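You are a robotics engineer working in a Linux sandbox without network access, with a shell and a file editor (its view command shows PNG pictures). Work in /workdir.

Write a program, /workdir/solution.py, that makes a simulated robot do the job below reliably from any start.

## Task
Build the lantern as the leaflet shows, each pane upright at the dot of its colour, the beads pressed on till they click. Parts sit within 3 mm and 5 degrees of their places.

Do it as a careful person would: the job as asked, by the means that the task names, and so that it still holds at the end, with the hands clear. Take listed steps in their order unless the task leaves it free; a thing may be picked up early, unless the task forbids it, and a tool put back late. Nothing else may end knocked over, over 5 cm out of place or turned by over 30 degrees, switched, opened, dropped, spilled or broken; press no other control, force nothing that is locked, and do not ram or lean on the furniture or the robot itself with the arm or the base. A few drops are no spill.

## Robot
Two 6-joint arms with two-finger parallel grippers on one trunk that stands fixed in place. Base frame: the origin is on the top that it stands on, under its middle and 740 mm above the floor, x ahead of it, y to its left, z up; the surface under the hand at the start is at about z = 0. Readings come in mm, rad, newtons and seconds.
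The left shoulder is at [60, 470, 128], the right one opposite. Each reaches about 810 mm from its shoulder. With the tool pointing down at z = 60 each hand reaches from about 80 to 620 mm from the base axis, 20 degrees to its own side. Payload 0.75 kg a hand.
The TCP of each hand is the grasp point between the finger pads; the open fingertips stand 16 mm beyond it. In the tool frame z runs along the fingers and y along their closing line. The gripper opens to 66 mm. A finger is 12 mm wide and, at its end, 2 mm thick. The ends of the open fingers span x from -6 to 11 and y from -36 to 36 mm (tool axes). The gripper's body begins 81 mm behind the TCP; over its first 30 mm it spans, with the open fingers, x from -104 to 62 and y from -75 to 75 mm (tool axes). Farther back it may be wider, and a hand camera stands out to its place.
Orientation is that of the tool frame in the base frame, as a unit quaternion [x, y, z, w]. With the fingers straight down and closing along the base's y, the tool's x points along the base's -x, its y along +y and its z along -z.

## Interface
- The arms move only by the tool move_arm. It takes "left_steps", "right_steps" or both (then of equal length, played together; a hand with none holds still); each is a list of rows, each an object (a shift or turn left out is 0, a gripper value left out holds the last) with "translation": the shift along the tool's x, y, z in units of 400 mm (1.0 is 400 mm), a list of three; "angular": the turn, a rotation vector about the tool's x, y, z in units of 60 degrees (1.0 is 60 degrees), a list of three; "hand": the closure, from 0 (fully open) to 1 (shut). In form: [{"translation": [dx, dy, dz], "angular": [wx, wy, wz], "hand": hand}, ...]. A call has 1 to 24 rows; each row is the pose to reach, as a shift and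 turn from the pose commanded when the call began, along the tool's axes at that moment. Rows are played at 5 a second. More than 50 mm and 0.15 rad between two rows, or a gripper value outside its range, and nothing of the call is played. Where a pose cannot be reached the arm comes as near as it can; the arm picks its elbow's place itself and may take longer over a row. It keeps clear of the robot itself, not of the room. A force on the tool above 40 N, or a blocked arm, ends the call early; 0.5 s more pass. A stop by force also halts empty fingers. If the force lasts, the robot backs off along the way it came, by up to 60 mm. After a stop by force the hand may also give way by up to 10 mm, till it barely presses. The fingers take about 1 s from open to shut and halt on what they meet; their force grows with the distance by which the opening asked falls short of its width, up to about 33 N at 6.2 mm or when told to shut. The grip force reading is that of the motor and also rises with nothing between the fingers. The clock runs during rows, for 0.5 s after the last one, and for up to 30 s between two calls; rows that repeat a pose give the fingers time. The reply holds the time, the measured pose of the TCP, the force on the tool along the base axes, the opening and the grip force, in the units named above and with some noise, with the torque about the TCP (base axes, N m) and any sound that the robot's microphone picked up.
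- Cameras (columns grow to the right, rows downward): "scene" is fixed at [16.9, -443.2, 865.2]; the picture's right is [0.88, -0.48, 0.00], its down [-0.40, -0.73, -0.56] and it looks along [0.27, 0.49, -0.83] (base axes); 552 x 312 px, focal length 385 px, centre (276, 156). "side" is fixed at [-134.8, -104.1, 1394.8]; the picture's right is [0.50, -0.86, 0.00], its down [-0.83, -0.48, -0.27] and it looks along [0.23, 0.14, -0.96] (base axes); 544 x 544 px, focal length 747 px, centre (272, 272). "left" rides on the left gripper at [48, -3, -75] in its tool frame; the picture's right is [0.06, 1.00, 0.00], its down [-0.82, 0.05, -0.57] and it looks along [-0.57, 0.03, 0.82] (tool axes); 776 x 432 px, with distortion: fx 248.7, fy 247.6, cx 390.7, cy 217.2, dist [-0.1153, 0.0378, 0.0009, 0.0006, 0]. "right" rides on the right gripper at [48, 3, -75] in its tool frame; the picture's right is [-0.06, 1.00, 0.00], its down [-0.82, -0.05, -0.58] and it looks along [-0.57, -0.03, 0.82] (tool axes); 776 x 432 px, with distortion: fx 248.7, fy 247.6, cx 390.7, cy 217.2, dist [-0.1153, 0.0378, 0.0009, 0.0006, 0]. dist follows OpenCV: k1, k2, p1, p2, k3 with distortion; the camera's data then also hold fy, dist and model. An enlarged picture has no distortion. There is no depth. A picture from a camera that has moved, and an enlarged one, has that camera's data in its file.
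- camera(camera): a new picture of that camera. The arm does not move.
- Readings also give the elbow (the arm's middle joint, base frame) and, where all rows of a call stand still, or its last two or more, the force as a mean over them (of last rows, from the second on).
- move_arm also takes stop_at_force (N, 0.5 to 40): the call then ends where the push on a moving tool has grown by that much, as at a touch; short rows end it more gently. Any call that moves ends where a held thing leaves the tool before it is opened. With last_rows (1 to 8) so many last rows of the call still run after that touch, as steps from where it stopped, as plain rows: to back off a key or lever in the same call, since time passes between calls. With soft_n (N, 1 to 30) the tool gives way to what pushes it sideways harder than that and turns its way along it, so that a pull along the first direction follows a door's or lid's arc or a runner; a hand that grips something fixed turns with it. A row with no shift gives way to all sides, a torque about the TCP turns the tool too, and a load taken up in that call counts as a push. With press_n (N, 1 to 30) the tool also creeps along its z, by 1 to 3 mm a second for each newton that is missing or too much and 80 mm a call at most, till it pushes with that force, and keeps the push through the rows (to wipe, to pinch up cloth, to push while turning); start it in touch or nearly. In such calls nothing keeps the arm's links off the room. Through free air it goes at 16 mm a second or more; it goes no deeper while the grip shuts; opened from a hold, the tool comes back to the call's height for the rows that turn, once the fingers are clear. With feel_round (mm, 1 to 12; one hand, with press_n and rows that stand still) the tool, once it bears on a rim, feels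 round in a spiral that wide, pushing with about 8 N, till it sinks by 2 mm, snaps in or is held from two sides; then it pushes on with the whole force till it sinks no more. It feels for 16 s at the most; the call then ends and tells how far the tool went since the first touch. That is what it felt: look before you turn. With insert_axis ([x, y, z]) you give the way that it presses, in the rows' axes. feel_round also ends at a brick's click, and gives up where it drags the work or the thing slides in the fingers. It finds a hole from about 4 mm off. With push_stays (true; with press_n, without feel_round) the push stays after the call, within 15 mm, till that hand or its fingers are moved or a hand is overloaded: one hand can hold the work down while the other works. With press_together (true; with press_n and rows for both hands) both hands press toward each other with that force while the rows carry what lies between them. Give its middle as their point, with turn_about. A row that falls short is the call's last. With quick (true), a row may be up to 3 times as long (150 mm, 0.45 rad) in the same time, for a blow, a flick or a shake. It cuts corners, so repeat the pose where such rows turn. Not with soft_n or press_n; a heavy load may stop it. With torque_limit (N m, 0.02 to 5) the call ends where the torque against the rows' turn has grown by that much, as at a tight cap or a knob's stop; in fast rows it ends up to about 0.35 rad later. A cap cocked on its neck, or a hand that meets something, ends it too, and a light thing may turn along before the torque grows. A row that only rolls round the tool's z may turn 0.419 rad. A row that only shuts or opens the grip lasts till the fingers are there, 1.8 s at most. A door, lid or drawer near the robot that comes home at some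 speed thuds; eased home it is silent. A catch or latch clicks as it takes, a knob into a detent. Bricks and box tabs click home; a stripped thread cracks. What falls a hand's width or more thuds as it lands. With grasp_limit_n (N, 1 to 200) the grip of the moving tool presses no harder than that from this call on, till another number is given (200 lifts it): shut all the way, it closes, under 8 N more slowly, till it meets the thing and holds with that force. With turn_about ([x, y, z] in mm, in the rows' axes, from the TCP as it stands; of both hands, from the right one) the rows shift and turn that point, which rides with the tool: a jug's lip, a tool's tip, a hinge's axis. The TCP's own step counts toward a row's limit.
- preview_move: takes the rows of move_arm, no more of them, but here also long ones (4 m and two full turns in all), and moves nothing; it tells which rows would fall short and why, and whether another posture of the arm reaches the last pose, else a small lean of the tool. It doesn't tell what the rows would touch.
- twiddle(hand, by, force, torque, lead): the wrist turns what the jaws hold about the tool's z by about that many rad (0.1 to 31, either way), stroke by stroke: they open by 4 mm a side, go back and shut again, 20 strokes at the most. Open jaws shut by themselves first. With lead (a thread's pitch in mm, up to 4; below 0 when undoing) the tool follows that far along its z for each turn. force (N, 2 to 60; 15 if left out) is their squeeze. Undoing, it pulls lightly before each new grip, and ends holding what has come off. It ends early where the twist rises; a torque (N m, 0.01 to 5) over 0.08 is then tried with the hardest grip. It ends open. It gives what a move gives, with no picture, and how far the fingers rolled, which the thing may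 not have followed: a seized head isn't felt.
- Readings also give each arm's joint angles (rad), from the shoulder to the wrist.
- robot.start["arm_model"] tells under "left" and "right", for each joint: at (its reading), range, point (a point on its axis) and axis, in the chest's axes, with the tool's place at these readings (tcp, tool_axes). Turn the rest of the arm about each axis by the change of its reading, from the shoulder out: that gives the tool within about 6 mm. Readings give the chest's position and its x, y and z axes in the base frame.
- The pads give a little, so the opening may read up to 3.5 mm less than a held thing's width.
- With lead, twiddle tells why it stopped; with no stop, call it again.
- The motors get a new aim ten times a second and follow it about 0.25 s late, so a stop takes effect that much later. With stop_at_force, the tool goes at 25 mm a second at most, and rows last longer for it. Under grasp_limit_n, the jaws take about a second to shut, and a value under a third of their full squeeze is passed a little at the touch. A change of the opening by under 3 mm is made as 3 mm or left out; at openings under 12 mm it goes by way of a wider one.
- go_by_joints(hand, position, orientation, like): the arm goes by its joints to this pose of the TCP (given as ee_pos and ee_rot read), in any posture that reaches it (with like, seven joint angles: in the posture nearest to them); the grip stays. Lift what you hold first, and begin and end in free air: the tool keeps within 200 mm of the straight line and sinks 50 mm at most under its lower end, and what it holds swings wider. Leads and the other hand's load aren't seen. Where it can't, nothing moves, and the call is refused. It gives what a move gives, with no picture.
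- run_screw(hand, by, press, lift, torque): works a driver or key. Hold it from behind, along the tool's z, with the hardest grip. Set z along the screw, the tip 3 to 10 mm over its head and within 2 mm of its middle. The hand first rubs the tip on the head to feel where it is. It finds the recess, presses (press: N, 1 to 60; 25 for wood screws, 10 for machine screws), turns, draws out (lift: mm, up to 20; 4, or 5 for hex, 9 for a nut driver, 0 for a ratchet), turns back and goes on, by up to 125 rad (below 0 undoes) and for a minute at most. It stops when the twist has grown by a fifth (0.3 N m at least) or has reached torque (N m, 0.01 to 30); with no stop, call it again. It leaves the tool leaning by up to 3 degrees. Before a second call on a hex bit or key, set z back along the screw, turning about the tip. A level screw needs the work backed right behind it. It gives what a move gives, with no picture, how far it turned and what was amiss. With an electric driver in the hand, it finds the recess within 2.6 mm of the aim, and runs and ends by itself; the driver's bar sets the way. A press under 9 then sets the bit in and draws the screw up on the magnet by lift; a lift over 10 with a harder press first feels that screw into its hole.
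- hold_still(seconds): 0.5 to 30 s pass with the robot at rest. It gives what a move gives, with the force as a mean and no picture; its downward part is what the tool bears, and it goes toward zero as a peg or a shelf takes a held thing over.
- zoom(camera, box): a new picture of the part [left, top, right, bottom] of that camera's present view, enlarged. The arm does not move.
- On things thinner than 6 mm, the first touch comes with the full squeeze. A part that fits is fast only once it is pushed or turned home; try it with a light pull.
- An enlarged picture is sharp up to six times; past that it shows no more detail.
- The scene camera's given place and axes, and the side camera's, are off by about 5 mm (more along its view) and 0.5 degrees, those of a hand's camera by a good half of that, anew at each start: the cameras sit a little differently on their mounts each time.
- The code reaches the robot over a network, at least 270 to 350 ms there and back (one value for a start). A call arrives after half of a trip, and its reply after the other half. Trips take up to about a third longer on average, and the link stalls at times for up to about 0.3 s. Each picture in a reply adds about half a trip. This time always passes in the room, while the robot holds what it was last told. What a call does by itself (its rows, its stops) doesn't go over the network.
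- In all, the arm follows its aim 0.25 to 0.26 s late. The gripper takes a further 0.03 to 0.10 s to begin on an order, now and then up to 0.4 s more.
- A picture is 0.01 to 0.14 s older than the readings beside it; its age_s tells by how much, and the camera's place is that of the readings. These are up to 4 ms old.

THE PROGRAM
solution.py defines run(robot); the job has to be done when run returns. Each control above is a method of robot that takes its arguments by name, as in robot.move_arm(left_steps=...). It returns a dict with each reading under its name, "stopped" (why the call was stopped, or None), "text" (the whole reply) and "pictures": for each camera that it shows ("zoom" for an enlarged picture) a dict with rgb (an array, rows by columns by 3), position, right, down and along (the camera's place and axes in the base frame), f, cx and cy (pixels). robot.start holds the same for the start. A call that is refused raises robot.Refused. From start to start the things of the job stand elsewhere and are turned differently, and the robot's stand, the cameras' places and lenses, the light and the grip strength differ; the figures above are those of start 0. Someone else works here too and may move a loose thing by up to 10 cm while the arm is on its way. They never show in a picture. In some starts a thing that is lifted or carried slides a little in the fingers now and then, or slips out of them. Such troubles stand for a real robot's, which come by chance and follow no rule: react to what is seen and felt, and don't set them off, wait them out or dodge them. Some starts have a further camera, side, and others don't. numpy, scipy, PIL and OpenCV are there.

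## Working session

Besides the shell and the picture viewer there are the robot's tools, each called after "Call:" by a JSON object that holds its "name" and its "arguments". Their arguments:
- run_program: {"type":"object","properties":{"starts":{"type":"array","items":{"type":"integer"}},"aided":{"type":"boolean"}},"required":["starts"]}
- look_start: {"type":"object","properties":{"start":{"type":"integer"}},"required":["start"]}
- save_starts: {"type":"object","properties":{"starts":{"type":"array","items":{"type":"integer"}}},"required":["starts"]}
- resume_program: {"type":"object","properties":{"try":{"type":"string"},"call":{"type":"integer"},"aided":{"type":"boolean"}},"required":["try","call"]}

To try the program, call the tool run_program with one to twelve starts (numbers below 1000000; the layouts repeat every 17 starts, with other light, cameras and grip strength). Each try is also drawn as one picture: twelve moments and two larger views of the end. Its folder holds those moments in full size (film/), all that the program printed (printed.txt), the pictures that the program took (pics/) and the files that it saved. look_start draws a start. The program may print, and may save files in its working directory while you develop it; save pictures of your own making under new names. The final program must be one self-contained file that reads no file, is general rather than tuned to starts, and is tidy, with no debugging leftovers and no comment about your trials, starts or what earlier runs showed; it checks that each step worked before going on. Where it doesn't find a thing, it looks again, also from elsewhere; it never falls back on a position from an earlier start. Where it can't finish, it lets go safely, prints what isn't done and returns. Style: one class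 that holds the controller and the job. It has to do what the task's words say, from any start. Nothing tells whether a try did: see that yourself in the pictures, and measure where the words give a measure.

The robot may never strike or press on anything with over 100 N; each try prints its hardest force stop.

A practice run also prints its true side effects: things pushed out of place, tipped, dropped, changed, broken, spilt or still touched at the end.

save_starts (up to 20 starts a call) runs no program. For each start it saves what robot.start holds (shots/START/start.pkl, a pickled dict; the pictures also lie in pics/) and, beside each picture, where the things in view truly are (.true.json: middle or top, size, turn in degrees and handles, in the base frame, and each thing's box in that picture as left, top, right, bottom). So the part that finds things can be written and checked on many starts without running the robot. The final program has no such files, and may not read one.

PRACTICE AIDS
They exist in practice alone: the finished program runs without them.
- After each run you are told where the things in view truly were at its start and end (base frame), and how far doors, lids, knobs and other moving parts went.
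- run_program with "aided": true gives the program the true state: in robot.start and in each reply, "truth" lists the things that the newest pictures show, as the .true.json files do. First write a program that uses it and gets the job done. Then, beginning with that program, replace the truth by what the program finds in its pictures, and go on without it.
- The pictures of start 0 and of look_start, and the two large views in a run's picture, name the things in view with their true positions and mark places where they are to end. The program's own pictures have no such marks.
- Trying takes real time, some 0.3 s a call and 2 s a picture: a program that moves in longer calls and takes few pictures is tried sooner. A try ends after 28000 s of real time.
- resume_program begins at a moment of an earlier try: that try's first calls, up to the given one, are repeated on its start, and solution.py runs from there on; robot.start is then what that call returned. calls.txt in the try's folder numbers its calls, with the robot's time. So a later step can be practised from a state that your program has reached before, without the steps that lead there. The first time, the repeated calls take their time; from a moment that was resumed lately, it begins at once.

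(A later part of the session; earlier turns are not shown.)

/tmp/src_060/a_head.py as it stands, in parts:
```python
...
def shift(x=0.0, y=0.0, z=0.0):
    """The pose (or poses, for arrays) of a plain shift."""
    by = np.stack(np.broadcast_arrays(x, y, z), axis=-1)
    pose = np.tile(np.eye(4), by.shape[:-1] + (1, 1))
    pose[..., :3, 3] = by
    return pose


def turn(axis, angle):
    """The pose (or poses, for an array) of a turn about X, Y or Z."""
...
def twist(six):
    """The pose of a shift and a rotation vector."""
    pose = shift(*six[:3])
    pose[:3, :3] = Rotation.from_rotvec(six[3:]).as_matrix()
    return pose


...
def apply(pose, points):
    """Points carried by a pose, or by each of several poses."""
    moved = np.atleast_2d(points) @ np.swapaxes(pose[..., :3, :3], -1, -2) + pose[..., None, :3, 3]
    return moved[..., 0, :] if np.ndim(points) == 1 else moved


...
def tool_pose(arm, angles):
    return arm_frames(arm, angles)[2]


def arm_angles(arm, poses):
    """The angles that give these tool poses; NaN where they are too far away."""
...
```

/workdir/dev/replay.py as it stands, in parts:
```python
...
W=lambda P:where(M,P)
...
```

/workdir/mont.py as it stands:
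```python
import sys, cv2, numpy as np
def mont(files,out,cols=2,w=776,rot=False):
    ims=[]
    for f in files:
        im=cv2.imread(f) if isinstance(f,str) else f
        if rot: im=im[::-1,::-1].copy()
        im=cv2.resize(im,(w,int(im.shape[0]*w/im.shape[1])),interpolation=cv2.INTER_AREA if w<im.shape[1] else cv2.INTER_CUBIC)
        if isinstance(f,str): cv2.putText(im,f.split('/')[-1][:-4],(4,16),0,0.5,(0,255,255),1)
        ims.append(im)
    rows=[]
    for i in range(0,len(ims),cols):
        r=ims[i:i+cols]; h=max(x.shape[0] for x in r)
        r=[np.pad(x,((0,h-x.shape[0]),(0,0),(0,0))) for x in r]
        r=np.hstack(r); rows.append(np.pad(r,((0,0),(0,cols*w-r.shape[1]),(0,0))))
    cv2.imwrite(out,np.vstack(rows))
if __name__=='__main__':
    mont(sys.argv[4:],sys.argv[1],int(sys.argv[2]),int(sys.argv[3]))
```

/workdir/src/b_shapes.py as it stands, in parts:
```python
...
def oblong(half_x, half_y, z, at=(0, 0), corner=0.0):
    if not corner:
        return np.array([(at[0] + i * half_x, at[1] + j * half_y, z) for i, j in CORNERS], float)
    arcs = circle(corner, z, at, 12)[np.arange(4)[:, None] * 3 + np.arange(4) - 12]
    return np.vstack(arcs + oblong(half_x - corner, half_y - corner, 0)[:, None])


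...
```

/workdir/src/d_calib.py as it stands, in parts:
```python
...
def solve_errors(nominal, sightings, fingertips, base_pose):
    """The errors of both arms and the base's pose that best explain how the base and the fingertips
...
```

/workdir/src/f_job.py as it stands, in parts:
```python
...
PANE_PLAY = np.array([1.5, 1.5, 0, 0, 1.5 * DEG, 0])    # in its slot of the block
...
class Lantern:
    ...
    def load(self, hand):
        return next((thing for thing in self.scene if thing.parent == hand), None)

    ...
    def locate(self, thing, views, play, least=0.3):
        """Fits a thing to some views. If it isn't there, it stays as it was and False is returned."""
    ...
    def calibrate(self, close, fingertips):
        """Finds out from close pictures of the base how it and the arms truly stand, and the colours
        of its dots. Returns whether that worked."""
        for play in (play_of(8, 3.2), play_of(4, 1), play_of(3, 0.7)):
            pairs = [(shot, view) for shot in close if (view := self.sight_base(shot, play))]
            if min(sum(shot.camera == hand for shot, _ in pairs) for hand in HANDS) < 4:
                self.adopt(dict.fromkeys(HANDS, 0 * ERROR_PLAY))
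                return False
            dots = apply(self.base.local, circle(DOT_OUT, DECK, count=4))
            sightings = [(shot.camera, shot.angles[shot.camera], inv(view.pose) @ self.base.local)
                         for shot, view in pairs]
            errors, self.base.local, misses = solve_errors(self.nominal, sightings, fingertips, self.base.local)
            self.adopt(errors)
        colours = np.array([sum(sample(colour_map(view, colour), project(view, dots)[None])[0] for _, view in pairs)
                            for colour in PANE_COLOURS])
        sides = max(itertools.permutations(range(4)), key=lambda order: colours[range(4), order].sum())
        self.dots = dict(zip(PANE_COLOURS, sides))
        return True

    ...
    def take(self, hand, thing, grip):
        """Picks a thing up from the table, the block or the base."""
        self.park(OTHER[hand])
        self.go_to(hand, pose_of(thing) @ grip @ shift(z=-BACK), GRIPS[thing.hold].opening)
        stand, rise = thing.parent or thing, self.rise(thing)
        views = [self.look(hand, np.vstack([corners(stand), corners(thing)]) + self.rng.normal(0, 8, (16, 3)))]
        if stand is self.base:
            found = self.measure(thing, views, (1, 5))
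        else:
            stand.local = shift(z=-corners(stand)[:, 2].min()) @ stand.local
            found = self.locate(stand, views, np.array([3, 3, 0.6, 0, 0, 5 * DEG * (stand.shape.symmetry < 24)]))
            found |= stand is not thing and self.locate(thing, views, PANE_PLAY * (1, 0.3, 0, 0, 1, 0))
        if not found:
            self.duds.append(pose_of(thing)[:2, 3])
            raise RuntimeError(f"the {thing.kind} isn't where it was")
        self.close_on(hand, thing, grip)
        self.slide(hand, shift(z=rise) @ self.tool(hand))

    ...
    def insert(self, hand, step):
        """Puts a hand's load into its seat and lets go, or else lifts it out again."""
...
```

```bash
cd /workdir/dev; cat > cal6.py <<'E'
import sys; sys.path.insert(0,'/workdir/dev')
from replay import *
marks=np.vstack([oblong(60,60,DECK),oblong(PITCH,PITCH,ROD_TIP)])
def model(N,e,A,order):
    G=N.root@twist(e[6:12])@inv(N.root)
    if order=='after': return G@tool_pose(N,A+e[:6])
    if order=='before': return tool_pose(N,arm_angles(N,G@tool_pose(N,A))+e[:6])
    if order=='shiftbefore':
        G1=N.root@twist(np.r_[e[6:9],0,0,0])@inv(N.root); G2=N.root@twist(np.r_[0,0,0,e[9:12]])@inv(N.root)
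        return G2@tool_pose(N,arm_angles(N,G1@tool_pose(N,A))+e[:6])
for f in sorted(glob.glob('/tmp/cals/n_*.pk')):
    nom,sg,tips,b0=pickle.load(open(f,'rb')); hands=np.array([h for h,_,_ in sg]); A=np.array([a for _,a,_ in sg]); seen=apply(np.array([p for _,_,p in sg]),marks)
    for order in ('after','before'):
        def res(x,w):
            b=b0@shift(*x[:2]*50)@turn(Z,x[2]*.3); ex=np.zeros_like(seen); t=[]
            for h,e in zip(HANDS,x[3:].reshape(2,-1)*ERROR_PLAY):
                cam=nom[h].camera@twist(e[12:]); r=hands==h; ex[r]=apply(inv(model(nom[h],e,A[r],order)@cam)@b,marks); t.append((apply(cam,tips[h])-FINGERTIPS)/.04)
            return np.nan_to_num(np.r_[((ex-seen)*(1,1,.4)*w[:,None,None]).ravel(),np.ravel(t),x])
        x,w=np.zeros(39),np.ones(len(A))
        for _ in range(4):
            x=least_squares(res,x,args=(w,),max_nfev=12).x; m=np.linalg.norm(res(x,w*0+1)[:seen.size].reshape(len(A),-1),axis=1)/8**.5
            u=np.array([np.median(m[hands==h]) for h in hands])+.3; w=2/u/(1+(m/u/2)**4)
        e=x[3:].reshape(2,-1)*ERROR_PLAY
        print(f[-11:-3],order[:3],m.round(1),W(b0@shift(*x[:2]*50)@turn(Z,x[2]*.3)), '' if '136' not in f else (e[0]/np.r_[[DEG]*6,1,1,1,[DEG]*3,1,1,1,[DEG]*3]).round(1))
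E
OMP_NUM_THREADS=1 python3 cal6.py
```

```text
start121 aft [0.2 4.2 0.3 0.2 0.2 0.2 0.5 0.4 0.6 0.5 0.4 0.5 0.4 1.  0.3 0.8] (341.2 186.4 0.0|0.0 0.0 3.4) 
start121 bef [0.2 4.2 0.3 0.2 0.2 0.2 0.5 0.4 0.3 0.4 0.5 0.4 0.5 0.7 0.4 0.6] (345.4 187.3 0.0|0.0 0.0 3.5) 
start122 aft [0.4 0.1 0.3 0.2 0.2 0.4 0.4 0.3 0.2 0.3 0.3 0.5 0.3 0.3 0.5 0.2] (184.6 47.5 0.0|0.0 0.0 67.6) 
start122 bef [0.3 0.1 0.2 0.3 0.2 0.2 0.3 0.3 0.1 0.2 0.2 0.3 0.3 0.2 0.3 0.3] (180.2 54.0 0.0|0.0 0.0 67.5) 
start123 aft [0.8 0.8 0.6 0.7 0.9 0.6 0.7 0.8 0.8 0.2 0.4 0.5 1.  0.4 0.4 0.7] (99.0 267.6 0.0|0.0 0.0 60.7) 
start123 bef [0.6 0.4 0.4 0.4 0.6 0.4 0.6 0.6 0.8 0.3 0.4 0.5 0.9 0.3 0.3 0.6] (96.2 266.6 0.0|0.0 0.0 61.7) 
start124 aft [0.3 0.1 0.4 0.3 0.3 0.2 0.5 0.3 0.4 0.4 0.2 0.7 0.5 0.3 0.4 0.1] (158.7 49.6 0.0|0.0 0.0 16.0) 
start124 bef [0.3 0.1 0.3 0.3 0.3 0.1 0.4 0.1 0.2 0.2 0.1 0.4 0.3 0.2 0.4 0.2] (153.0 52.7 0.0|0.0 0.0 15.7) 
start125 aft [0.2 0.4 0.7 0.3 1.4 0.6 0.6 0.6 0.7 0.5 0.4 0.4 0.5 0.2 0.6 0.5] (354.1 187.6 0.0|0.0 0.0 75.4) 
start125 bef [0.3 0.2 0.4 0.5 0.9 0.3 0.2 0.4 0.7 0.5 0.3 0.4 0.5 0.2 0.6 0.4] (358.4 183.7 0.0|0.0 0.0 74.7) 
start126 aft [0.2 0.2 0.3 0.4 0.2 0.7 0.3 0.2 0.3 0.4 0.6 0.7 0.5 0.5 0.3 0.3] (426.7 -72.7 0.0|0.0 0.0 17.0) 
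start126 bef [0.3 0.1 0.2 0.4 0.3 0.6 0.3 0.2 0.3 0.4 0.6 0.4 0.5 0.5 0.3 0.4] (431.2 -69.8 0.0|0.0 0.0 17.4) 
start133 aft [0.2 0.5 0.3 0.3 0.3 9.4 6.3 0.3 0.7 0.9 0.3 0.5 1.  0.3 0.6 0.6] (327.6 64.1 0.0|0.0 0.0 40.7) 
start133 bef [0.2 0.5 0.3 0.3 0.2 9.4 6.3 0.3 0.4 0.1 0.4 0.3 0.8 0.3 0.3 0.4] (324.9 60.7 0.0|0.0 0.0 40.0) 
start134 aft [0.6 0.2 0.3 0.3 0.3 0.2 0.2 0.4 0.3 0.3 0.3 0.3 0.3 0.4 1.3 0.3] (271.3 50.0 0.0|0.0 0.0 1.3) 
start134 bef [0.6 0.2 0.4 0.3 0.3 0.2 0.2 0.4 0.4 0.3 0.2 0.3 0.2 0.3 1.  0.2] (275.9 55.4 0.0|0.0 0.0 2.0) 
start135 aft [0.4 0.2 0.3 0.3 0.2 0.7 0.2 0.3 0.3 0.3 0.9 0.5 0.9 0.5 0.5 1. ] (90.3 224.6 0.0|0.0 0.0 -0.2) 
start135 bef [0.4 0.2 0.3 0.2 0.2 0.8 0.2 0.3 0.3 0.3 0.8 0.5 0.7 0.3 0.6 1. ] (90.1 227.5 0.0|0.0 0.0 0.3) 
start136 aft [4.1 0.6 1.3 0.2 2.  1.4 1.3 3.8 0.2 0.3 0.4 0.5 1.  0.4 0.6 0.4] (314.4 52.4 0.0|0.0 0.0 66.9) [ 1.1  0.6  0.9 -3.7  3.5 -2.2  1.9  3.1 -0.1  0.5  0.9  0.4 -0.2  1.1 -4.5  0.1 -0.4 -0.1]
start136 bef [3.1 0.4 0.6 0.7 0.8 0.8 0.7 0.8 0.2 0.2 0.4 0.4 0.9 0.4 0.6 0.3] (326.6 54.2 0.0|0.0 0.0 66.7) [ 1.3  0.5  0.1 -3.7  3.5 -1.7 15.2  2.3  0.7 -0.   0.7  0.5 -0.5  0.6 -4.6 -0.1 -0.2 -0. ]
start137 aft [0.8 0.9 0.3 0.5 0.5 0.6 0.9 0.7 0.3 0.2 0.3 0.4 0.5 0.1 0.3 0.5] (370.1 -44.9 0.0|0.0 0.0 75.7) 
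start137 bef [0.7 0.5 0.4 0.3 0.4 0.4 0.4 0.3 0.4 0.2 0.2 0.3 0.4 0.1 0.4 0.3] (374.0 -44.5 0.0|0.0 0.0 75.0) 
start142 aft [ 0.5  0.7  0.5  0.5  0.6  1.2  0.5 10.   0.6  0.4  0.6  0.2  0.9  0.5  0.8  0.3] (353.7 187.4 0.0|0.0 0.0 75.4) 
start142 bef [ 0.3  0.4  0.3  0.5  0.4  0.9  0.3 10.7  0.6  0.4  0.6  0.2  1.   0.5  0.7  0.3] (360.2 186.7 0.0|0.0 0.0 74.7) 
```

```bash
cd /workdir; python3 - <<'E'
def sub(f,a,b):
    s=open(f).read(); assert s.count(a)==1,(f,a,s.count(a)); open(f,'w').write(s.replace(a,b))
sub('src/f_job.py','''            errors, self.base.local, misses = solve_errors(''','''            errors, self.base.local, _ = solve_errors(''')
E
cp dev/stub.py solution.py; cat dev/lg; cat dev/lb; cat dev/rs; sed -n 60,169p src/e_body.py
```

```text
#!/bin/bash
# compact log: lg RUN [grep pattern]
grep -E "${2:-.}" /workdir/runs/$1/log.txt | sed -E 's/^\[([0-9]*) [0-9]*s\]/\1/; s/  */ /g; s/\[ /[/g; s/-0\.0\b/0/g; s/\b0\.0\b/0/g' | cut -c1-${3:-190}
#!/bin/bash
# log of one phase, terse: lb RUN FROM_PATTERN [drop pattern]
/workdir/dev/lg $1 . 400 | awk "/$2/{f=1} f" | grep -v -E "${3:-poise|CHECK}" | sed -E 's/ (ro|pa|po|li|ba)[0-9]+\/[0-9]+//g; s/ \[[-0-9., ]*\]$//; s/NOTE move_arm None//' | cut -c1-${4:-120}
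#!/bin/bash
# writes a resume stub: rs RUN CALL FIRST LAST [extra python lines run before]
cat > /workdir/solution.py <<EOT
import sys,glob; sys.path[:0]=['/workdir/src','/workdir/dev']
import f_job as M, wrap as Wr
from f_job import *
def run(robot):
    $5
    L=Wr.make(M)(robot,glob.glob('/workdir/runs/$1/ck_$(printf %04d $2)_*')[0]); L.reply=robot.start
    for step in L.steps()[$3:$4]: L.do(step)
    for h in HANDS: L.park(h)
EOT
    upper, fore, tool = arm_frames(arm, angles[fine])
    corners = skin(np.vstack([GRIPPER[[0, 3]], [box(6, 36, 15, 16)]]), 999)
    apart = np.minimum(box_distance(apply(inv(upper) @ tool, corners), UPPER_ARM) - 20,
                       box_distance(apply(inv(fore) @ tool, corners), FOREARM))
    from_foot = box_distance(apply(inv(tool), np.array([(*arm.root[:2, 3], 20)])), gripper_boxes(OPEN))
    spare[fine] = np.minimum(spare[fine], np.minimum(apart - 15, from_foot - 130) / 100)
    return spare


def span(angles, others):
    """About how far the hand moves between postures."""
    return np.linalg.norm((angles - others) * LEVERS, axis=-1)


def between(start, end, step, lever=200):
    """The poses of a straight move, without the first one, in steps of under so many mm. A turn
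    counts by what it moves the end of a lever."""
    move = untwist(inv(start) @ end)
    count = int(max(np.linalg.norm(move[:3]), lever * np.linalg.norm(move[3:])) / step) + 1
    return start @ np.array([twist(move * part) for part in np.linspace(0, 1, count + 1)[1:]])


def sag(angles):
    """What the joints hang below their aim."""
    return (np.array([0, 11, 11, 0, 0, 0]) + np.array([0, 15, -3, 0, 0, 0]) * np.cos(angles[1])) / 1000


def push_lead(arm, angles, point):
    """How far the joints must be aimed ahead to push straight down with 1 N at a point of the tool."""
    heights = apply(tool_pose(arm, angles + 1e-3 * np.eye(7, 6)), point)[:, 2]
    return (heights[6] - heights[:6]) / STIFFNESS


# ---------------------------------------------------------------- grips

def grasp(places, ways, lean, width, opening, squeeze=200):
    """A way to hold a part: where along it the pads go and how far down the fingertips may reach, the
    number of ways round, the most that the tool leans, the width held, the opening to take it and the
    hardest squeeze in N."""
    return SimpleNamespace(**locals())


GRIPS = {
    "light": grasp([(0, 6)], ways=24, lean=70, width=38, opening=54, squeeze=20),
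    "flame": grasp([(0, 15)], ways=24, lean=80, width=9, opening=26, squeeze=20),
    "post": grasp([(0, 60), (-4, 60), (4, 60)], ways=4, lean=70, width=24, opening=48),
    "pane": grasp([(0, 67), (-16, 67), (16, 67), (-21, 42), (21, 42), (-21, 24), (21, 24)],
                  ways=2, lean=80, width=3, opening=24),
    "roof": grasp([(0, 11)], ways=4, lean=60, width=34, opening=60),
    "bead": grasp([(0, 4)], ways=24, lean=60, width=18, opening=36),
}
PAD = 8.0       # the middle of the pads, beyond the TCP
BACK = 55.0     # how far behind a grip the hand starts


@functools.cache
def grip_poses(hold):
    """Tool poses in a thing's frame that close level across it, and a cost for each."""
    grip = GRIPS[hold]
    leans = np.arange(-grip.lean, grip.lean + 1, 10) * DEG
    x, z, tilt = np.array([(x, z, lean) for x, z in grip.places for lean in leans]).T
    poses = shift(x, 0, z + 8 * np.cos(tilt) + 6.5 * np.abs(np.sin(tilt))) @ turn(Y, np.pi - tilt) @ shift(z=-PAD)
    return poses, (tilt / (40 * DEG)) ** 2 + np.abs(x) / 30


def ways_round(kind):
    return turn(Z, np.arange(GRIPS[kind].ways) * 2 * np.pi / GRIPS[kind].ways)


def pane_takings():
    """The grips on a pane, both ways round."""
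    return (ways_round("pane")[:, None] @ grip_poses("pane")[0]).reshape(-1, 4, 4)


def passing_costs(grips):
    """What it costs to pass a pane from each of these grips to each taking. It is infinite where
    the grippers would come too close, or would have to face each other. A single grip is one that
    is made already, and needs less to spare."""
    body, moves = link_points(GRIPS["pane"].opening)[2], inv(grips)[:, None] @ pane_takings()
    tree, costs, margin = cKDTree(body), np.full(moves.shape[:2], np.inf), 1.0 if len(grips) > 1 else 0.85
    for pair in zip(*np.nonzero(margin * np.abs(moves[..., 2, 2]) < 0.55)):
        apart = tree.query(apply(moves[pair], body), distance_upper_bound=40)[0]
        if apart.min() > 12 * margin and apart[body[:, 2] < -40].min() > 35 * margin:
            costs[pair] = 6 + 20 / apart.min()
    return costs


@functools.cache
def usual_passing_costs():
    return passing_costs(grip_poses("pane")[0])


@functools.cache
def passing_spots():
    """Poses in the air where a pane may change hands."""
    x, y, z, yaw, roll = map(np.ravel, np.meshgrid((180, 260, 340), (-120, 0, 120), (175, 230, 290),
                                                   np.arange(0, 360, 20) * DEG, np.arange(-60, 61, 20) * DEG))
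    return shift(x, y, z) @ turn(Z, yaw) @ turn(Y, roll)


def grip_angles(arm, poses, grip):
    """An arm's angles at a grip on a thing in these poses, and where it starts from behind that."""
    return arm_angles(arm, np.stack([poses @ grip, poses @ grip @ shift(z=-BACK)]))


def passing_ease(arm, grip):
    """How easily an arm holds a pane by this grip at each of the passing spots."""
    angles = grip_angles(arm, passing_spots(), grip)
    return np.min(np.minimum(comfort(arm, angles), 0.6) - np.abs(np.nan_to_num(angles[..., 3])) / 10, axis=0)
```

Call:
{"name": "run_program", "arguments": {"starts": [136,137,149,153]}}

```text
start 136: the program ran to its end; ended at 1868 s after 840 calls; force stops 0; side effects: none; picture: runs/062_start136/film.png
truly, at the start (base frame, mm): lantern base middle [320.0, 52.0, 62.0], turned 156.0 degrees; battery tea light middle [261.0, 356.0, 18.0], turned 102.0 degrees; grooved post middle [165.0, 96.0, 45.0], turned -75.0 degrees; grooved post middle [85.0, 229.0, 45.0], turned 174.0 degrees; grooved post middle [268.0, 280.0, 45.0], turned 59.0 degrees; grooved post middle [344.0, 208.0, 45.0], turned -125.0 degrees; lantern pane middle [238.0, -161.0, 51.0], turned -5.0 degrees; lantern pane middle [228.0, -263.0, 51.0], turned -5.0 degrees; lantern pane middle [242.0, -114.0, 51.0], turned -5.0 degrees; lantern pane middle [233.0, -214.0, 51.0], turned -5.0 degrees; lantern roof middle [357.0, 515.0, 21.0], turned 36.0 degrees; cap bead middle [140.0, 6.0, 9.0], turned -158.0 degrees; cap bead middle [86.0, -159.0, 9.0], turned -105.0 degrees; cap bead middle [124.0, -33.0, 9.0], turned -102.0 degrees; cap bead middle [193.0, -39.0, 9.0], turned -4.0 degrees; leaflet middle [564.0, 3.0, 133.0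], turned -85.0 degrees
truly, at the end (base frame, mm): lantern base middle [319.0, 53.0, 62.0], turned 156.0 degrees; battery tea light middle [319.0, 53.0, 38.0], turned -70.0 degrees; grooved post middle [375.0, 74.0, 65.0], turned -114.0 degrees; grooved post middle [298.0, 108.0, 65.0], turned -28.0 degrees; grooved post middle [263.0, 31.0, 65.0], turned 66.0 degrees; grooved post middle [341.0, -3.0, 65.0], turned -24.0 degrees; lantern pane middle [302.0, 14.0, 65.0], turned -24.0 degrees; lantern pane middle [358.0, 36.0, 65.0], turned -114.0 degrees; lantern pane middle [280.0, 70.0, 65.0], turned -113.0 degrees; lantern pane middle [337.0, 91.0, 65.0], turned 157.0 degrees; lantern roof middle [319.0, 53.0, 131.0], turned 66.0 degrees; cap bead middle [375.0, 74.0, 125.0], turned 75.0 degrees; cap bead middle [340.0, -3.0, 125.0], turned -82.0 degrees; cap bead middle [264.0, 32.0, 125.0], turned -156.0 degrees; cap bead middle [298.0, 108.0, 125.0], turned 17.0 degrees; glue stick lid middle [600.0, 610.0, 76.0], turned -40.0 degrees
The lantern is built.

start 137: the program ran to its end; ended at 1520 s after 713 calls; force stops 0; side effects: none; picture: runs/062_start137/film.png
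truly, at the start (base frame, mm): lantern base middle [370.0, -48.0, 62.0], turned 165.0 degrees; battery tea light middle [104.0, 27.0, 18.0], turned 174.0 degrees; grooved post middle [157.0, -27.0, 45.0], turned 104.0 degrees; grooved post middle [331.0, 222.0, 45.0], turned 179.0 degrees; grooved post middle [99.0, 82.0, 45.0], turned 111.0 degrees; grooved post middle [225.0, 110.0, 45.0], turned -28.0 degrees; lantern pane middle [368.0, -238.0, 51.0], turned -23.0 degrees; lantern pane middle [328.0, -333.0, 51.0], turned -23.0 degrees; lantern pane middle [386.0, -194.0, 51.0], turned -23.0 degrees; lantern pane middle [347.0, -287.0, 51.0], turned -23.0 degrees; lantern roof middle [535.0, 275.0, 21.0], turned 175.0 degrees; cap bead middle [54.0, -143.0, 9.0], turned 136.0 degrees; cap bead middle [129.0, -117.0, 9.0], turned -74.0 degrees; cap bead middle [266.0, -127.0, 9.0], turned 50.0 degrees; cap bead middle [161.0, -252.0, 9.0], turned 68.0 degrees; slotted block middle [357.0, -262.0, 11.0], turned -113.0 degrees
truly, at the end (base frame, mm): lantern base middle [370.0, -47.0, 62.0], turned 165.0 degrees; battery tea light middle [370.0, -47.0, 38.0], turned -80.0 degrees; grooved post middle [341.0, 4.0, 65.0], turned -105.0 degrees; grooved post middle [422.0, -17.0, 65.0], turned -103.0 degrees; grooved post middle [319.0, -77.0, 65.0], turned 75.0 degrees; grooved post middle [400.0, -98.0, 65.0], turned -16.0 degrees; lantern pane middle [359.0, -87.0, 65.0], turned -15.0 degrees; lantern pane middle [411.0, -58.0, 65.0], turned -105.0 degrees; lantern pane middle [330.0, -36.0, 65.0], turned -105.0 degrees; lantern pane middle [382.0, -7.0, 65.0], turned -15.0 degrees; lantern roof middle [371.0, -47.0, 131.0], turned -105.0 degrees; cap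 bead middle [341.0, 5.0, 125.0], turned -159.0 degrees; cap bead middle [400.0, -98.0, 125.0], turned -177.0 degrees; cap bead middle [422.0, -17.0, 125.0], turned -5.0 degrees; cap bead middle [319.0, -76.0, 125.0], turned 3.0 degrees; slotted block middle [354.0, -269.0, 11.0], turned -112.0 degrees
The lantern is built.

start 149: the program ran to its end; ended at 1701 s after 772 calls; force stops 0; side effects: none; picture: runs/062_start149/film.png
truly, at the start (base frame, mm): lantern base middle [467.0, -24.0, 62.0], turned -2.0 degrees; battery tea light middle [339.0, 387.0, 18.0], turned -174.0 degrees; grooved post middle [214.0, 211.0, 45.0], turned -10.0 degrees; grooved post middle [312.0, 41.0, 45.0], turned -136.0 degrees; grooved post middle [389.0, 570.0, 45.0], turned -46.0 degrees; grooved post middle [511.0, 383.0, 45.0], turned -6.0 degrees; lantern pane middle [340.0, -138.0, 51.0], turned 2.0 degrees; lantern pane middle [343.0, -241.0, 51.0], turned 2.0 degrees; lantern pane middle [339.0, -91.0, 51.0], turned 2.0 degrees; lantern pane middle [341.0, -191.0, 51.0], turned 2.0 degrees; lantern roof middle [419.0, 234.0, 21.0], turned -91.0 degrees; cap bead middle [128.0, -62.0, 9.0], turned -28.0 degrees; cap bead middle [120.0, -13.0, 9.0], turned -11.0 degrees; cap bead middle [326.0, 124.0, 9.0], turned -81.0 degrees; cap bead middle [212.0, -20.0, 9.0], turned -34.0 degrees; slotted block middle [341.0, -164.0, 11.0], turned -88.0 degrees
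truly, at the end (base frame, mm): lantern base middle [465.0, -19.0, 62.0], turned 0.0 degrees; battery tea light middle [464.0, -19.0, 38.0], turned -174.0 degrees; grooved post middle [507.0, -62.0, 65.0], turned 0.0 degrees; grooved post middle [423.0, -61.0, 65.0], turned -93.0 degrees; grooved post middle [507.0, 23.0, 65.0], turned 0.0 degrees; grooved post middle [423.0, 23.0, 65.0], turned 90.0 degrees; lantern pane middle [465.0, 23.0, 65.0], turned 179.0 degrees; lantern pane middle [423.0, -19.0, 65.0], turned -90.0 degrees; lantern pane middle [507.0, -20.0, 65.0], turned 89.0 degrees; lantern pane middle [465.0, -62.0, 65.0], turned 0.0 degrees; lantern roof middle [465.0, -19.0, 131.0], turned -90.0 degrees; cap bead middle [507.0, -61.0, 125.0], turned -137.0 degrees; cap bead middle [423.0, 23.0, 125.0], turned -119.0 degrees; cap bead middle [507.0, 23.0, 125.0], turned -153.0 degrees; cap bead middle [423.0, -61.0, 125.0], turned -170.0 degrees
Looking again, as the fingers missed the bead.
The lantern is built.

start 153: the program ran to its end; ended at 1806 s after 845 calls; force stops 1, the hardest at 40 N; side effects: none; picture: runs/062_start153/film.png
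truly, at the start (base frame, mm): lantern base middle [320.0, 52.0, 62.0], turned 156.0 degrees; battery tea light middle [261.0, 355.0, 18.0], turned 102.0 degrees; grooved post middle [165.0, 96.0, 45.0], turned -75.0 degrees; grooved post middle [85.0, 229.0, 45.0], turned 174.0 degrees; grooved post middle [268.0, 280.0, 45.0], turned 59.0 degrees; grooved post middle [344.0, 208.0, 45.0], turned -125.0 degrees; lantern pane middle [238.0, -161.0, 51.0], turned -5.0 degrees; lantern pane middle [228.0, -263.0, 51.0], turned -5.0 degrees; lantern pane middle [242.0, -114.0, 51.0], turned -5.0 degrees; lantern pane middle [233.0, -214.0, 51.0], turned -5.0 degrees; lantern roof middle [357.0, 515.0, 21.0], turned 36.0 degrees; cap bead middle [140.0, 6.0, 9.0], turned -158.0 degrees; cap bead middle [86.0, -159.0, 9.0], turned -105.0 degrees; cap bead middle [124.0, -33.0, 9.0], turned -102.0 degrees; cap bead middle [193.0, -39.0, 9.0], turned -4.0 degrees; slotted block middle [235.0, -187.0, 11.0], turned -95.0 degrees
truly, at the end (base frame, mm): lantern base middle [319.0, 53.0, 62.0], turned 156.0 degrees; battery tea light middle [319.0, 53.0, 38.0], turned -69.0 degrees; grooved post middle [375.0, 74.0, 65.0], turned -114.0 degrees; grooved post middle [263.0, 31.0, 65.0], turned 156.0 degrees; grooved post middle [297.0, 108.0, 65.0], turned 65.0 degrees; grooved post middle [341.0, -3.0, 65.0], turned -24.0 degrees; lantern pane middle [303.0, 14.0, 65.0], turned -24.0 degrees; lantern pane middle [357.0, 35.0, 65.0], turned 66.0 degrees; lantern pane middle [280.0, 70.0, 65.0], turned -114.0 degrees; lantern pane middle [336.0, 90.0, 65.0], turned 156.0 degrees; lantern roof middle [318.0, 52.0, 131.0], turned 66.0 degrees; cap bead middle [374.0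, 74.0, 125.0], turned 77.0 degrees; cap bead middle [340.0, -3.0, 125.0], turned -74.0 degrees; cap bead middle [264.0, 31.0, 125.0], turned -155.0 degrees; cap bead middle [298.0, 108.0, 125.0], turned 45.0 degrees; glue stick lid middle [600.0, 610.0, 76.0], turned -40.0 degrees
Looking again, as the fingers missed the pane.
The lantern is built.
```

```bash
cd /workdir; for s in 136 137 149 153; do echo == $s; dev/lg 062_start$s 'calibrate|RAISE|NOTE|settle|enter False|insert False|check False|REFUSED' 210 | grep -v 'snap\|click' | head -20; done
```

```text
== 136
69 calibrate True (313.9 52.6 0|0 0 66.9) {'green': 3, 'blue': 2, 'red': 0, 'yellow': 1} [5.98 0.51 0.99 0.34 1.19 1.3 1.51 4.88 0.2 0.2 0.23 0.14 1.28 0.09 0.44 0.24]
460 enter False
461 insert False
469 enter False
470 insert False
== 137
69 calibrate True (369.8 -45.1 0|0 0 75.6) {'green': 3, 'blue': 2, 'red': 0, 'yellow': 1} [0.86 0.6 0.37 0.65 0.65 0.54 0.62 0.72 0.57 0.44 0.52 0.36 0.51 0.42 0.23 0.4 ]
== 149
65 calibrate True (466.6 -21.5 0|0 0 -1.2) {'green': 2, 'blue': 1, 'red': 3, 'yellow': 0} [0.6 0.18 0.26 0.19 0.31 0.36 0.46 0.49 0.38 0.23 0.46 0.42 0.35 0.3 0.21 0.19]
716 RAISE in close_on RuntimeError('the fingers missed the bead')
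== 153
66 calibrate True (315.2 53.0 0|0 0 66.8) {'green': 3, 'blue': 2, 'red': 0, 'yellow': 1} [0.65 0.52 1.63 0.48 1. 6.11 0.72 1.33 0.65 0.36 0.33 0.26 0.77 0.96 0.65 0.61]
327 insert False
419 NOTE move_arm stopped in row 2 (right hand): the force on the tool passed its limit at 40 N (the readings are from after the stop); the commanded pose is now the measured one ['stopped in row 2 (right hand)
419 settle False right miss [-0.75 5.6 11.31] lead [-0. -16. -10. -0. -0. -0.]
421 RAISE in close_on RuntimeError('the fingers missed the pane')
```

```bash
cd /workdir; dev/lg 062_start136 . 200 | awk '$1>=440 && $1<=500' | cut -c1-170; echo; dev/lg 062_start153 . 200 | awk '($1>=305 && $1<=332) || ($1>=405 && $1<=425)'| cut -c1-170; echo;  dev/lg 062_start149 . 200 | awk '($1>=700 && $1<=718)'| cut -c1-170
```

```text
442 close_on gap 1.9 force 32.9 (-37.7 0 74.9|173.6 -0.2 46.2)
444 CHECKPOINT handed real 977 cpu 77
457 measure True part (0.3 0.8 -0.7|1.2 -0.2 0.8) base (-1.9 0.5 0|0 0 0.2) wr [-1. 1.4 -0.8] S55 1:55/5:55 ba76/416 pa75/163 pa41/212 pa55/435 po74/208 po84/211 po87/132
457 CHECKPOINT lined real 1018 cpu 81
460 measure False part (0 0 0|0 0 0) base (0 0 0|0 0 0) wr [0. 0. 0.] S39 0.25:39/1:39/5:49 ba77/172 pa74/137 pa47/165 pa39/258 po84/134 po82/135 po94/73 po93/74 li43/71 
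460 enter False
461 insert False
466 measure True part (-0.3 0.1 0|0.4 0 -0.2) base (-0.5 0.6 0|0 0 0) wr [-0.4 -0.1 0.1] S67 1:67/5:38 ba73/332 pa74/133 pa66/206 pa67/383 po81/181 po92/233 po93/137 po96
466 CHECKPOINT lined real 1047 cpu 87
469 measure False part (0 0 0|0 0 0) base (0 0 0|0 0 0) wr [0. 0. 0.] S47 0.25:47/1:48/5:41 ba75/174 pa76/134 pa52/163 pa47/257 po75/136 po82/136 po86/72 po93/74 li46/64 
469 enter False
470 insert False
480 locate pane True gain 0.63 pa80/420 (-41.2 -0.7 73.6|-173.6 -0.2 -46.5)
486 locate pane True gain 0.77 pa81/144 (-43.2 1.5 73.9|-173.0 3.2 -47.4)
489 close_on gap 1.9 force 32.7 (-18.1 0 42.6|-0.2 120.2 0.3)
491 CHECKPOINT handed real 1134 cpu 91

306 measure True part (0.2 0.2 -0.5|0 0 -0.1) base (0.7 -0.4 0|0 0 0.2) wr S84 ba72/377 po81/150 po71/181 po84/157 po89/77 li64/111 [0.5, -0.6, -0.1, 0]
306 check [0.19 0.16 -0.5 ] 0 False
306 check True
306 CHECKPOINT fit_post real 600 cpu 43
306 choose pane right at (226.9 -261.8 6.0|0 1.1 175.4) tilt 20
311 locate block True gain 0.47 bl84/225 pa0/131 pa22/150 pa2/116 pa64/151 (232.6 -187.0 -0.6|0 0 85.8)
311 locate pane True gain 0.89 pa99/197 (-83.1 0.4 6.0|2.5 2.5 90.0)
315 close_on gap 1.9 force 33.1 (-28.1 0 79.1|-177.0 -0.2 -32.0)
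316 CHECKPOINT took_pane real 616 cpu 44
326 measure True part (-0.7 -0.3 2.7|0.2 3.2 0) base (0.6 -0.1 0|0 0 0.1) wr [0.8 -0.8 -0.2] S66 1:66/5:66 ba73/524 pa66/362 po81/147 po78/238 po87/215 po86/189 li89/139 
326 CHECKPOINT lined real 643 cpu 48
327 insert False
405 insert True
407 measure True part (-0.2 -0.1 -0.7|0.1 0 0.2) base (0 0.1 0|0 0 0.1) wr S98 ba66/268 pa98/85 po91/162 po85/149 po91/194 po94/133 li70/131 [-0.2, -0.2, -0.5, 0.4]
407 check [-0. -0.22 -0.78] 0.1 False
407 check True
407 CHECKPOINT fit_pane real 870 cpu 73
407 choose pane right at (234.1 -162.2 5.4|0.1 2.0 175.8) tilt 50
413 locate block True gain 0.43 bl65/179 pa0/127 pa60/111 pa60/105 (232.6 -185.9 0.3|0 0 85.9)
413 locate pane False gain 0.00 pa0/126 (24.8 0.3 6.0|1.0 1.0 90.0)
419 NOTE move_arm stopped in row 2 (right hand): the force on the tool passed its limit at 40 N (the readings are from after the stop); the commanded pose is now the meas
419 settle False right miss [-0.75 5.6 11.31] lead [-0. -16. -10. -0. -0. -0.]
421 RAISE in close_on RuntimeError('the fingers missed the pane')
421 CHECKPOINT trouble real 890 cpu 74

700 NOTE move_arm None ['heard: snap']
700 sink -1.6 20 (0.3 0.9 -1.3|0 -0.2 0) F 2 2 21
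701 eased (0.3 0.8 -1.3|0 -0.2 0) F 5 5 7
703 insert True
705 measure True part (-0.3 -1.3 -0.7|-0.3 0.2 0) base (0.1 -0.1 0|0 0 0) wr S65 ba31/48 pa100/34 pa0/9 ro97/324 po97/73 po94/57 po94/55 be97/72 be65/126 be66/157 [0, 0, 
705 check [0.25 -0.65 -0.29] 0.4 True
705 check True
705 CHECKPOINT fit_bead real 1811 cpu 122
705 choose bead right at (127.3 -61.6 0|0 0 0) tilt 20
710 locate bead True gain 0.92 be76/63 (127.0 -61.6 0.3|0 0 0)
716 RAISE in close_on RuntimeError('the fingers missed the bead')
716 CHECKPOINT trouble real 1830 cpu 123
```

```bash
cd /workdir; dev/lg 062_start153 'find|locate (block|pane)' 200 | head -30; ls runs/062_start153/ | grep -E 'locate_(pane|block)'
```

```text
21 find_base (316.1 45.6 0|0 0 66.8)
66 find leaflet 0.35@465,-3
66 find block 0.33@233,-187
66 find_panes green:0.31 blue:0.52 red:0.51 yellow:0.63
66 find roof 0.48@348,518
66 find_fallen 0 
66 find post 0.57@339,209 0.56@262,282 0.56@160,96 0.33@78,230
66 find light 0.44@254,358
66 find bead 0.41@190,-41 0.42@135,6 0.34@84,-160 0.38@120,-34
311 locate block True gain 0.47 bl84/225 pa0/131 pa22/150 pa2/116 pa64/151 (232.6 -187.0 -0.6|0 0 85.8)
311 locate pane True gain 0.89 pa99/197 (-83.1 0.4 6.0|2.5 2.5 90.0)
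336 locate pane True gain 0.73 pa70/413 (-24.2 -0.2 85.0|-177.8 0 -27.7)
340 locate pane True gain 0.88 pa75/147 (-22.6 0.3 85.3|177.6 3.0 27.0)
360 locate pane True gain 0.64 pa74/460 (-28.0 0.3 31.8|137.5 0.3 116.1)
364 locate pane True gain 0.73 pa81/144 (-27.8 0.6 30.5|136.9 0.6 116.5)
413 locate block True gain 0.43 bl65/179 pa0/127 pa60/111 pa60/105 (232.6 -185.9 0.3|0 0 85.9)
413 locate pane False gain 0.00 pa0/126 (24.8 0.3 6.0|1.0 1.0 90.0)
442 find leaflet 0.28@466,-1
442 find block 0.45@233,-195
442 find_panes blue:0.25 red:0.55 yellow:0.78
442 find roof 0.45@348,518
442 find bead 0.35@189,-40 0.31@120,-35 0.20@83,-159 0.17@136,6 0.15@625,-503 0.11@641,-494
446 locate block True gain 0.52 bl74/202 pa86/131 pa5/98 pa13/101 (232.1 -195.4 1.4|0 0 85.9)
446 locate pane True gain 0.81 pa87/130 (24.2 -6.4 6.0|-2.4 -2.4 90.0)
494 locate block True gain 0.59 bl61/225 pa46/136 pa68/135 (233.7 -195.0 -1.5|0 0 85.7)
494 locate pane True gain 0.73 pa75/135 (-22.1 1.1 6.0|0.5 0.5 90.0)
508 locate pane True gain 0.52 pa60/442 (-13.7 0.2 46.2|-0.1 130.1 0.1)
511 locate pane True gain 0.86 pa77/215 (-14.9 0.8 45.1|0.1 130.0 -0.3)
560 locate block True gain 0.64 bl60/225 pa88/212 (231.9 -190.4 1.3|0 0 85.4)
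560 locate pane True gain 0.72 pa91/212 (74.7 1.1 6.0|1.9 1.9 90.0)
v051_locate_block.jpg
v052_locate_pane.jpg
v056_locate_pane.jpg
v057_locate_pane.jpg
v058_locate_pane.jpg
v059_locate_pane.jpg
v060_locate_pane.jpg
v061_locate_pane.jpg
v062_locate_pane.jpg
v063_locate_pane.jpg
v073_locate_block.jpg
v074_locate_pane.jpg
v082_locate_block.jpg
v083_locate_pane.jpg
v093_locate_block.jpg
v094_locate_pane.jpg
v095_locate_pane.jpg
v096_locate_pane.jpg
v097_locate_pane.jpg
v098_locate_pane.jpg
v108_locate_block.jpg
v109_locate_pane.jpg
```

```bash
cd /workdir; d=runs/062_start153; python3 mont.py m1.png 2 700 $d/v051* $d/v052* $d/v063* $d/v074* && echo ok
```

```text
ok
```

View /workdir/m1.png

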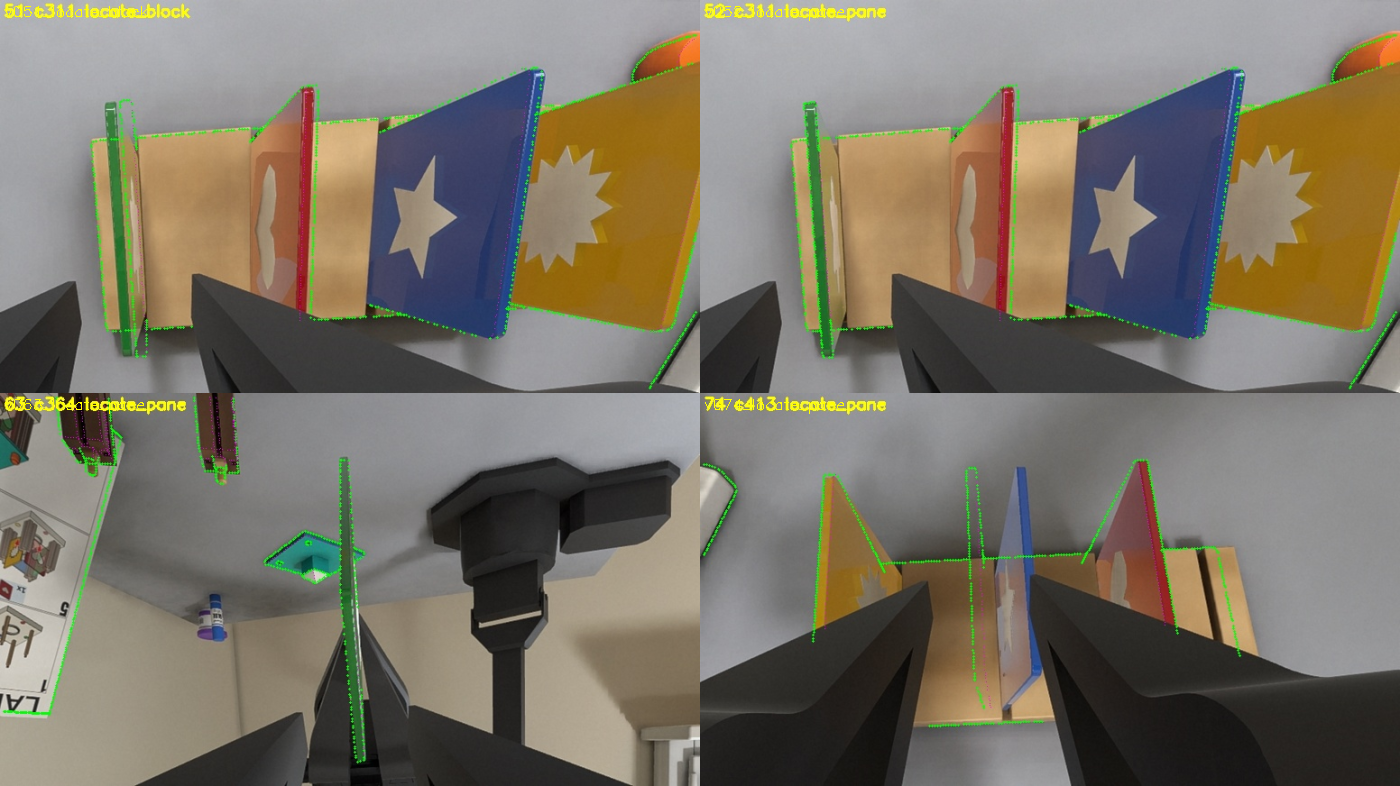

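```bash
cd /workdir/runs; for d in 04[0-9]_start* 05[0-4]_start* 062_*; do [ -f $d/log.txt ] && grep -A2 'locate block' $d/log.txt | sed "s/^/$d /"; done > /tmp/blk.txt; grep -c 'locate block' /tmp/blk.txt; grep -c 'locate block False' /tmp/blk.txt; grep -B1 -A1 'locate pane False' /tmp/blk.txt | cut -c1-150 | head -50; grep 'locate pane True' /tmp/blk.txt | awk '{print $8, $9}' | sed 's/pa//; s/\// /' | awk '{g[int($1*10)]++; s[int($2/10)]++} END{for(i=0;i<=10;i++) print i, g[i]+0, s[i]+0}'; grep -h 'RAISE' 05[0-4]_start*/log.txt 04[5-9]_start*/log.txt | sed 's/^\[[^]]*\]//' | sort | uniq -c | sort -rn
```

```text
157
1
062_start153 [413 888s] locate block True gain 0.43 bl65/179 pa0/127 pa60/111 pa60/105 (232.6 -185.9 0.3|0.0 0.0 85.9)
062_start153 [413 888s] locate pane False gain 0.00 pa0/126 (24.8 0.3 6.0|1.0 1.0 90.0)
062_start153 [419 897s]   NOTE move_arm stopped in row 2 (right hand): the force on the tool passed its limit at 40 N (the readings are from after the
0 0 0
1 0 0
2 0 0
3 1 1
4 2 0
5 6 10
6 18 15
7 34 22
8 67 27
9 28 76
10 0 5
      6  RAISE in travel RuntimeError('the left arm was stopped on its way')
      5  RAISE in take RuntimeError("the bead isn't where it was")
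      3  RAISE in close_on RuntimeError('the fingers missed the bead')
      2  RAISE in travel RuntimeError("the left arm didn't get where it was sent")
      2  RAISE in take RuntimeError("the roof isn't where it was")
      2  RAISE in advance RuntimeError("the bead can't be brought to its place as it is held")
      1  RAISE in take RuntimeError("the light isn't where it was")
      1  RAISE in line_up RuntimeError("the pane or the base isn't where it should be")
      1  RAISE in close_on RuntimeError('the fingers missed the pane')
      1  RAISE in check RuntimeError("the bead isn't seen at its place")
      1  RAISE in advance RuntimeError('the light has left the fingers')
      1  RAISE in advance RuntimeError("the pane can't be brought to its place as it is held")
```

```bash
cd /workdir; d=runs/062_start149; ls $d | grep locate_bead; sed -n '/^\[70[5-9] /,/^\[74[0-9] /p' $d/log.txt | cut -c1-160; tail -n +705 $d/calls.txt | head -16 | cut -c1-260
```

```text
v109_locate_bead.jpg
v119_locate_bead.jpg
v129_locate_bead.jpg
v139_locate_bead.jpg
v147_locate_bead.jpg
[705 1537s] measure True part (-0.3 -1.3 -0.7|-0.3 0.2 -0.0) base (0.1 -0.1 0.0|0.0 0.0 -0.0) wr  S65  ba31/48 pa100/34 pa0/9 ro97/324 po97/73 po94/57 po94/55 b
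[705 1537s]    check [ 0.25 -0.65 -0.29] 0.4 True
[705 1537s] check True
[705 1537s] CHECKPOINT fit_bead real 1811 cpu 122
[705 1537s] choose bead right at (127.3 -61.6 0.0|0.0 0.0 0.0) tilt 20
[710 1554s] locate bead True gain 0.92 be76/63 (127.0 -61.6 0.3|0.0 0.0 0.0)
[716 1565s] RAISE in close_on RuntimeError('the fingers missed the bead')
[716 1565s] CHECKPOINT trouble real 1830 cpu 123
[733 1603s] follow_base (464.4 -14.9 0.0|0.0 0.0 1.0)
[733 1603s] find leaflet 0.33@584,22
[733 1603s] find block 0.74@342,-162
[733 1603s] find_panes 
[733 1603s] find bead 0.39@121,-140
[733 1603s] take_stock True
[733 1603s] CHECKPOINT recovered real 1865 cpu 132
[733 1603s] choose bead right at (121.4 -140.4 0.0|0.0 0.0 0.0) tilt 20
[736 1617s] locate bead True gain 0.90 be81/64 (121.2 -139.9 0.3|0.0 0.0 0.0)
[740 1624s] close_on gap 16.6 force 32.7 (-4.8 0.0 19.4|20.6 158.9 3.4)
705 1537.9 s zoom
706 1544.7 s move_arm
707 1549.9 s move_arm
708 1551.4 s move_arm
709 1553.5 s move_arm
710 1553.8 s zoom
711 1556.0 s move_arm
712 1557.8 s move_arm
713 1559.2 s move_arm
714 1560.9 s move_arm
715 1562.5 s move_arm
716 1565.0 s move_arm
717 1569.7 s move_arm
718 1570.1 s zoom
719 1573.4 s move_arm
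720 1573.7 s zoom
```

```bash
cd /workdir; python3 - <<'E'
def sub(f,a,b):
    s=open(f).read(); assert s.count(a)==1,(f,a,s.count(a)); open(f,'w').write(s.replace(a,b))
sub('src/f_job.py','''            found |= stand is not thing and self.locate(thing, views, PANE_PLAY * (1, 0.3, 0, 0, 1, 0))
''','''            if stand is not thing:
                found = any(self.locate(thing, views, PANE_PLAY * (wide, 0.3, 0, 0, wide, 0)) for wide in (1, 2.5))
''')
E
ls runs/054_start137 | head; cat runs/054_start137/printed.txt; grep -c . runs/054_start137/calls.txt; ls runs/05[0-2]_*/ck_*trouble* runs/04[5-9]*/ck_*trouble* 2>/dev/null | head -30; grep -l "can't be brought" runs/*/log.txt runs/*/printed.txt; cat dev/noway.py; cat dev/replay.py
```

```text
calls.txt
film
film.png
pics
printed.txt
solution.py
Looking again, as the bead can't be brought to its place as it is held.
Looking again, as the bead can't be brought to its place as it is held.
Looking again, as the bead can't be brought to its place as it is held.
Looking again, as the bead can't be brought to its place as it is held.
Looking again, as the bead can't be brought to its place as it is held.
Looking again, as the bead can't be brought to its place as it is held.
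Stopped, as the bead can't be brought to its place as it is held. Not fitted: bead, bead, bead.
1218
runs/047_start76/ck_0077_trouble.pkl
runs/050_start101/ck_0676_trouble.pkl
runs/050_start102/ck_0071_trouble.pkl
runs/050_start103/ck_0853_trouble.pkl
runs/050_start103/ck_0874_trouble.pkl
runs/050_start103/ck_0896_trouble.pkl
runs/050_start103/ck_0918_trouble.pkl
runs/050_start103/ck_0940_trouble.pkl
runs/050_start103/ck_1296_trouble.pkl
runs/050_start106/ck_0740_trouble.pkl
runs/050_start107/ck_0778_trouble.pkl
runs/050_start98/ck_0074_trouble.pkl
runs/050_start98/ck_0094_trouble.pkl
runs/050_start98/ck_0114_trouble.pkl
runs/050_start98/ck_0624_trouble.pkl
runs/051_start111/ck_0717_trouble.pkl
runs/051_start115/ck_0077_trouble.pkl
runs/051_start115/ck_0107_trouble.pkl
runs/051_start115/ck_0134_trouble.pkl
runs/051_start117/ck_0378_trouble.pkl
runs/051_start117/ck_0871_trouble.pkl
runs/051_start119/ck_0648_trouble.pkl
runs/051_start120/ck_0510_trouble.pkl
runs/050_start103/log.txt
runs/051_start120/log.txt
runs/050_start103/printed.txt
runs/051_start120/printed.txt
runs/054_start137/printed.txt
import sys,os; sys.path.insert(0,'/workdir/dev')
from dry import *
class D(Dry):
    def travel(s,hand,goal,gap=None):
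        try: Dry.travel(s,hand,goal,gap)
        except RuntimeError as e:
            if 'free way' in str(e):
                print([f.name for f in traceback.extract_stack()][-5:],hand,[(t.kind,t.colour,pose_of(t,s.tools())[:3,3].round()) for t in s.scene if t.kind in('block','leaflet','base','pane')])
                for goal in (s.drives[hand].goal,goal):
                    P=tool_pose(s.arms[hand],goal); print(P[:3,3],P[:3,2],goal)
                    pts=s.arm_points(hand,goal[None])[0]
                    for tree,_ in s.obstacles(hand):
                        d,i=tree.query(pts); k=d.argmin(); print(k,pts[k],tree.data[i[k]],d[k],apply(inv(P),pts[k]))
                    for far in (0,30,60,130,220):
                        a=arm_angles(s.arms[hand],np.array([shift(z=far)@P,P@shift(z=-far)])); print(far,comfort(s.arms[hand],a),s.clearance(hand,np.nan_to_num(a)))
                    a=goal+np.array([(0,r,0,0,0,0) for r in (.15,.3,.5)]); print(comfort(s.arms[hand],a),s.clearance(hand,a))
                os._exit(0)
            raise
L=D(int(sys.argv[1])); L.build()
import sys,pickle,glob,time; sys.path[:0]=['/workdir/src','/workdir/dev','/workdir']
import f_job as M
from f_job import *
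from mont import mont
from wrap import where
np.set_printoptions(precision=2,suppress=True,linewidth=200)
W=lambda P:where(M,P)
def state(path):
    L=Lantern.__new__(Lantern); L.eases={}; L.duds=[]; vars(L).update(pickle.load(open(sorted(glob.glob('/workdir/runs/'+path))[-1],'rb'))); return L
def bgr(v,k=120): return np.clip((v.rgb/v.balance if hasattr(v,'rgb') else v.image)*k,0,255).astype(np.uint8)[...,::-1].copy()
def draw(v,things,scene=None,k=120):
    im=bgr(v,k)
    for t in things:
        l=outline(v,t,scene or things,300)
        for (x,y),o in zip(l.pixels,l.outer): cv2.circle(im,(int(x),int(y)),1 if o else 0,(0,255,0) if o else (255,0,255),-1)
    return im
import json,os
def pic(run,n):
    z=[int(l.split()[0]) for l in open(f'/workdir/runs/{run}/calls.txt') if l.strip().endswith('zoom')]
    n=sorted(int(f.split('_')[0]) for f in os.listdir(f'/workdir/runs/{run}/pics') if f.endswith('zoom.json'))[z.index(n)]
    p=json.load(open(f'/workdir/runs/{run}/pics/{n:03d}_zoom.json')); p['rgb']=cv2.imread(f'/workdir/runs/{run}/pics/{n:03d}_zoom.png')[...,::-1].copy(); return p
def shot(L,run,n,cam,angles=None):
    p=pic(run,n); a={h:arm_angles(L.nominal[h],L.reading(h)) for h in HANDS}; a.update(angles or {})
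    a[cam]=arm_angles(L.nominal[cam],camera_pose(p)@inv(L.nominal[cam].camera))
    return SimpleNamespace(camera=cam,picture=p,gaps={h:L.gap(h) for h in HANDS},angles=a)
```

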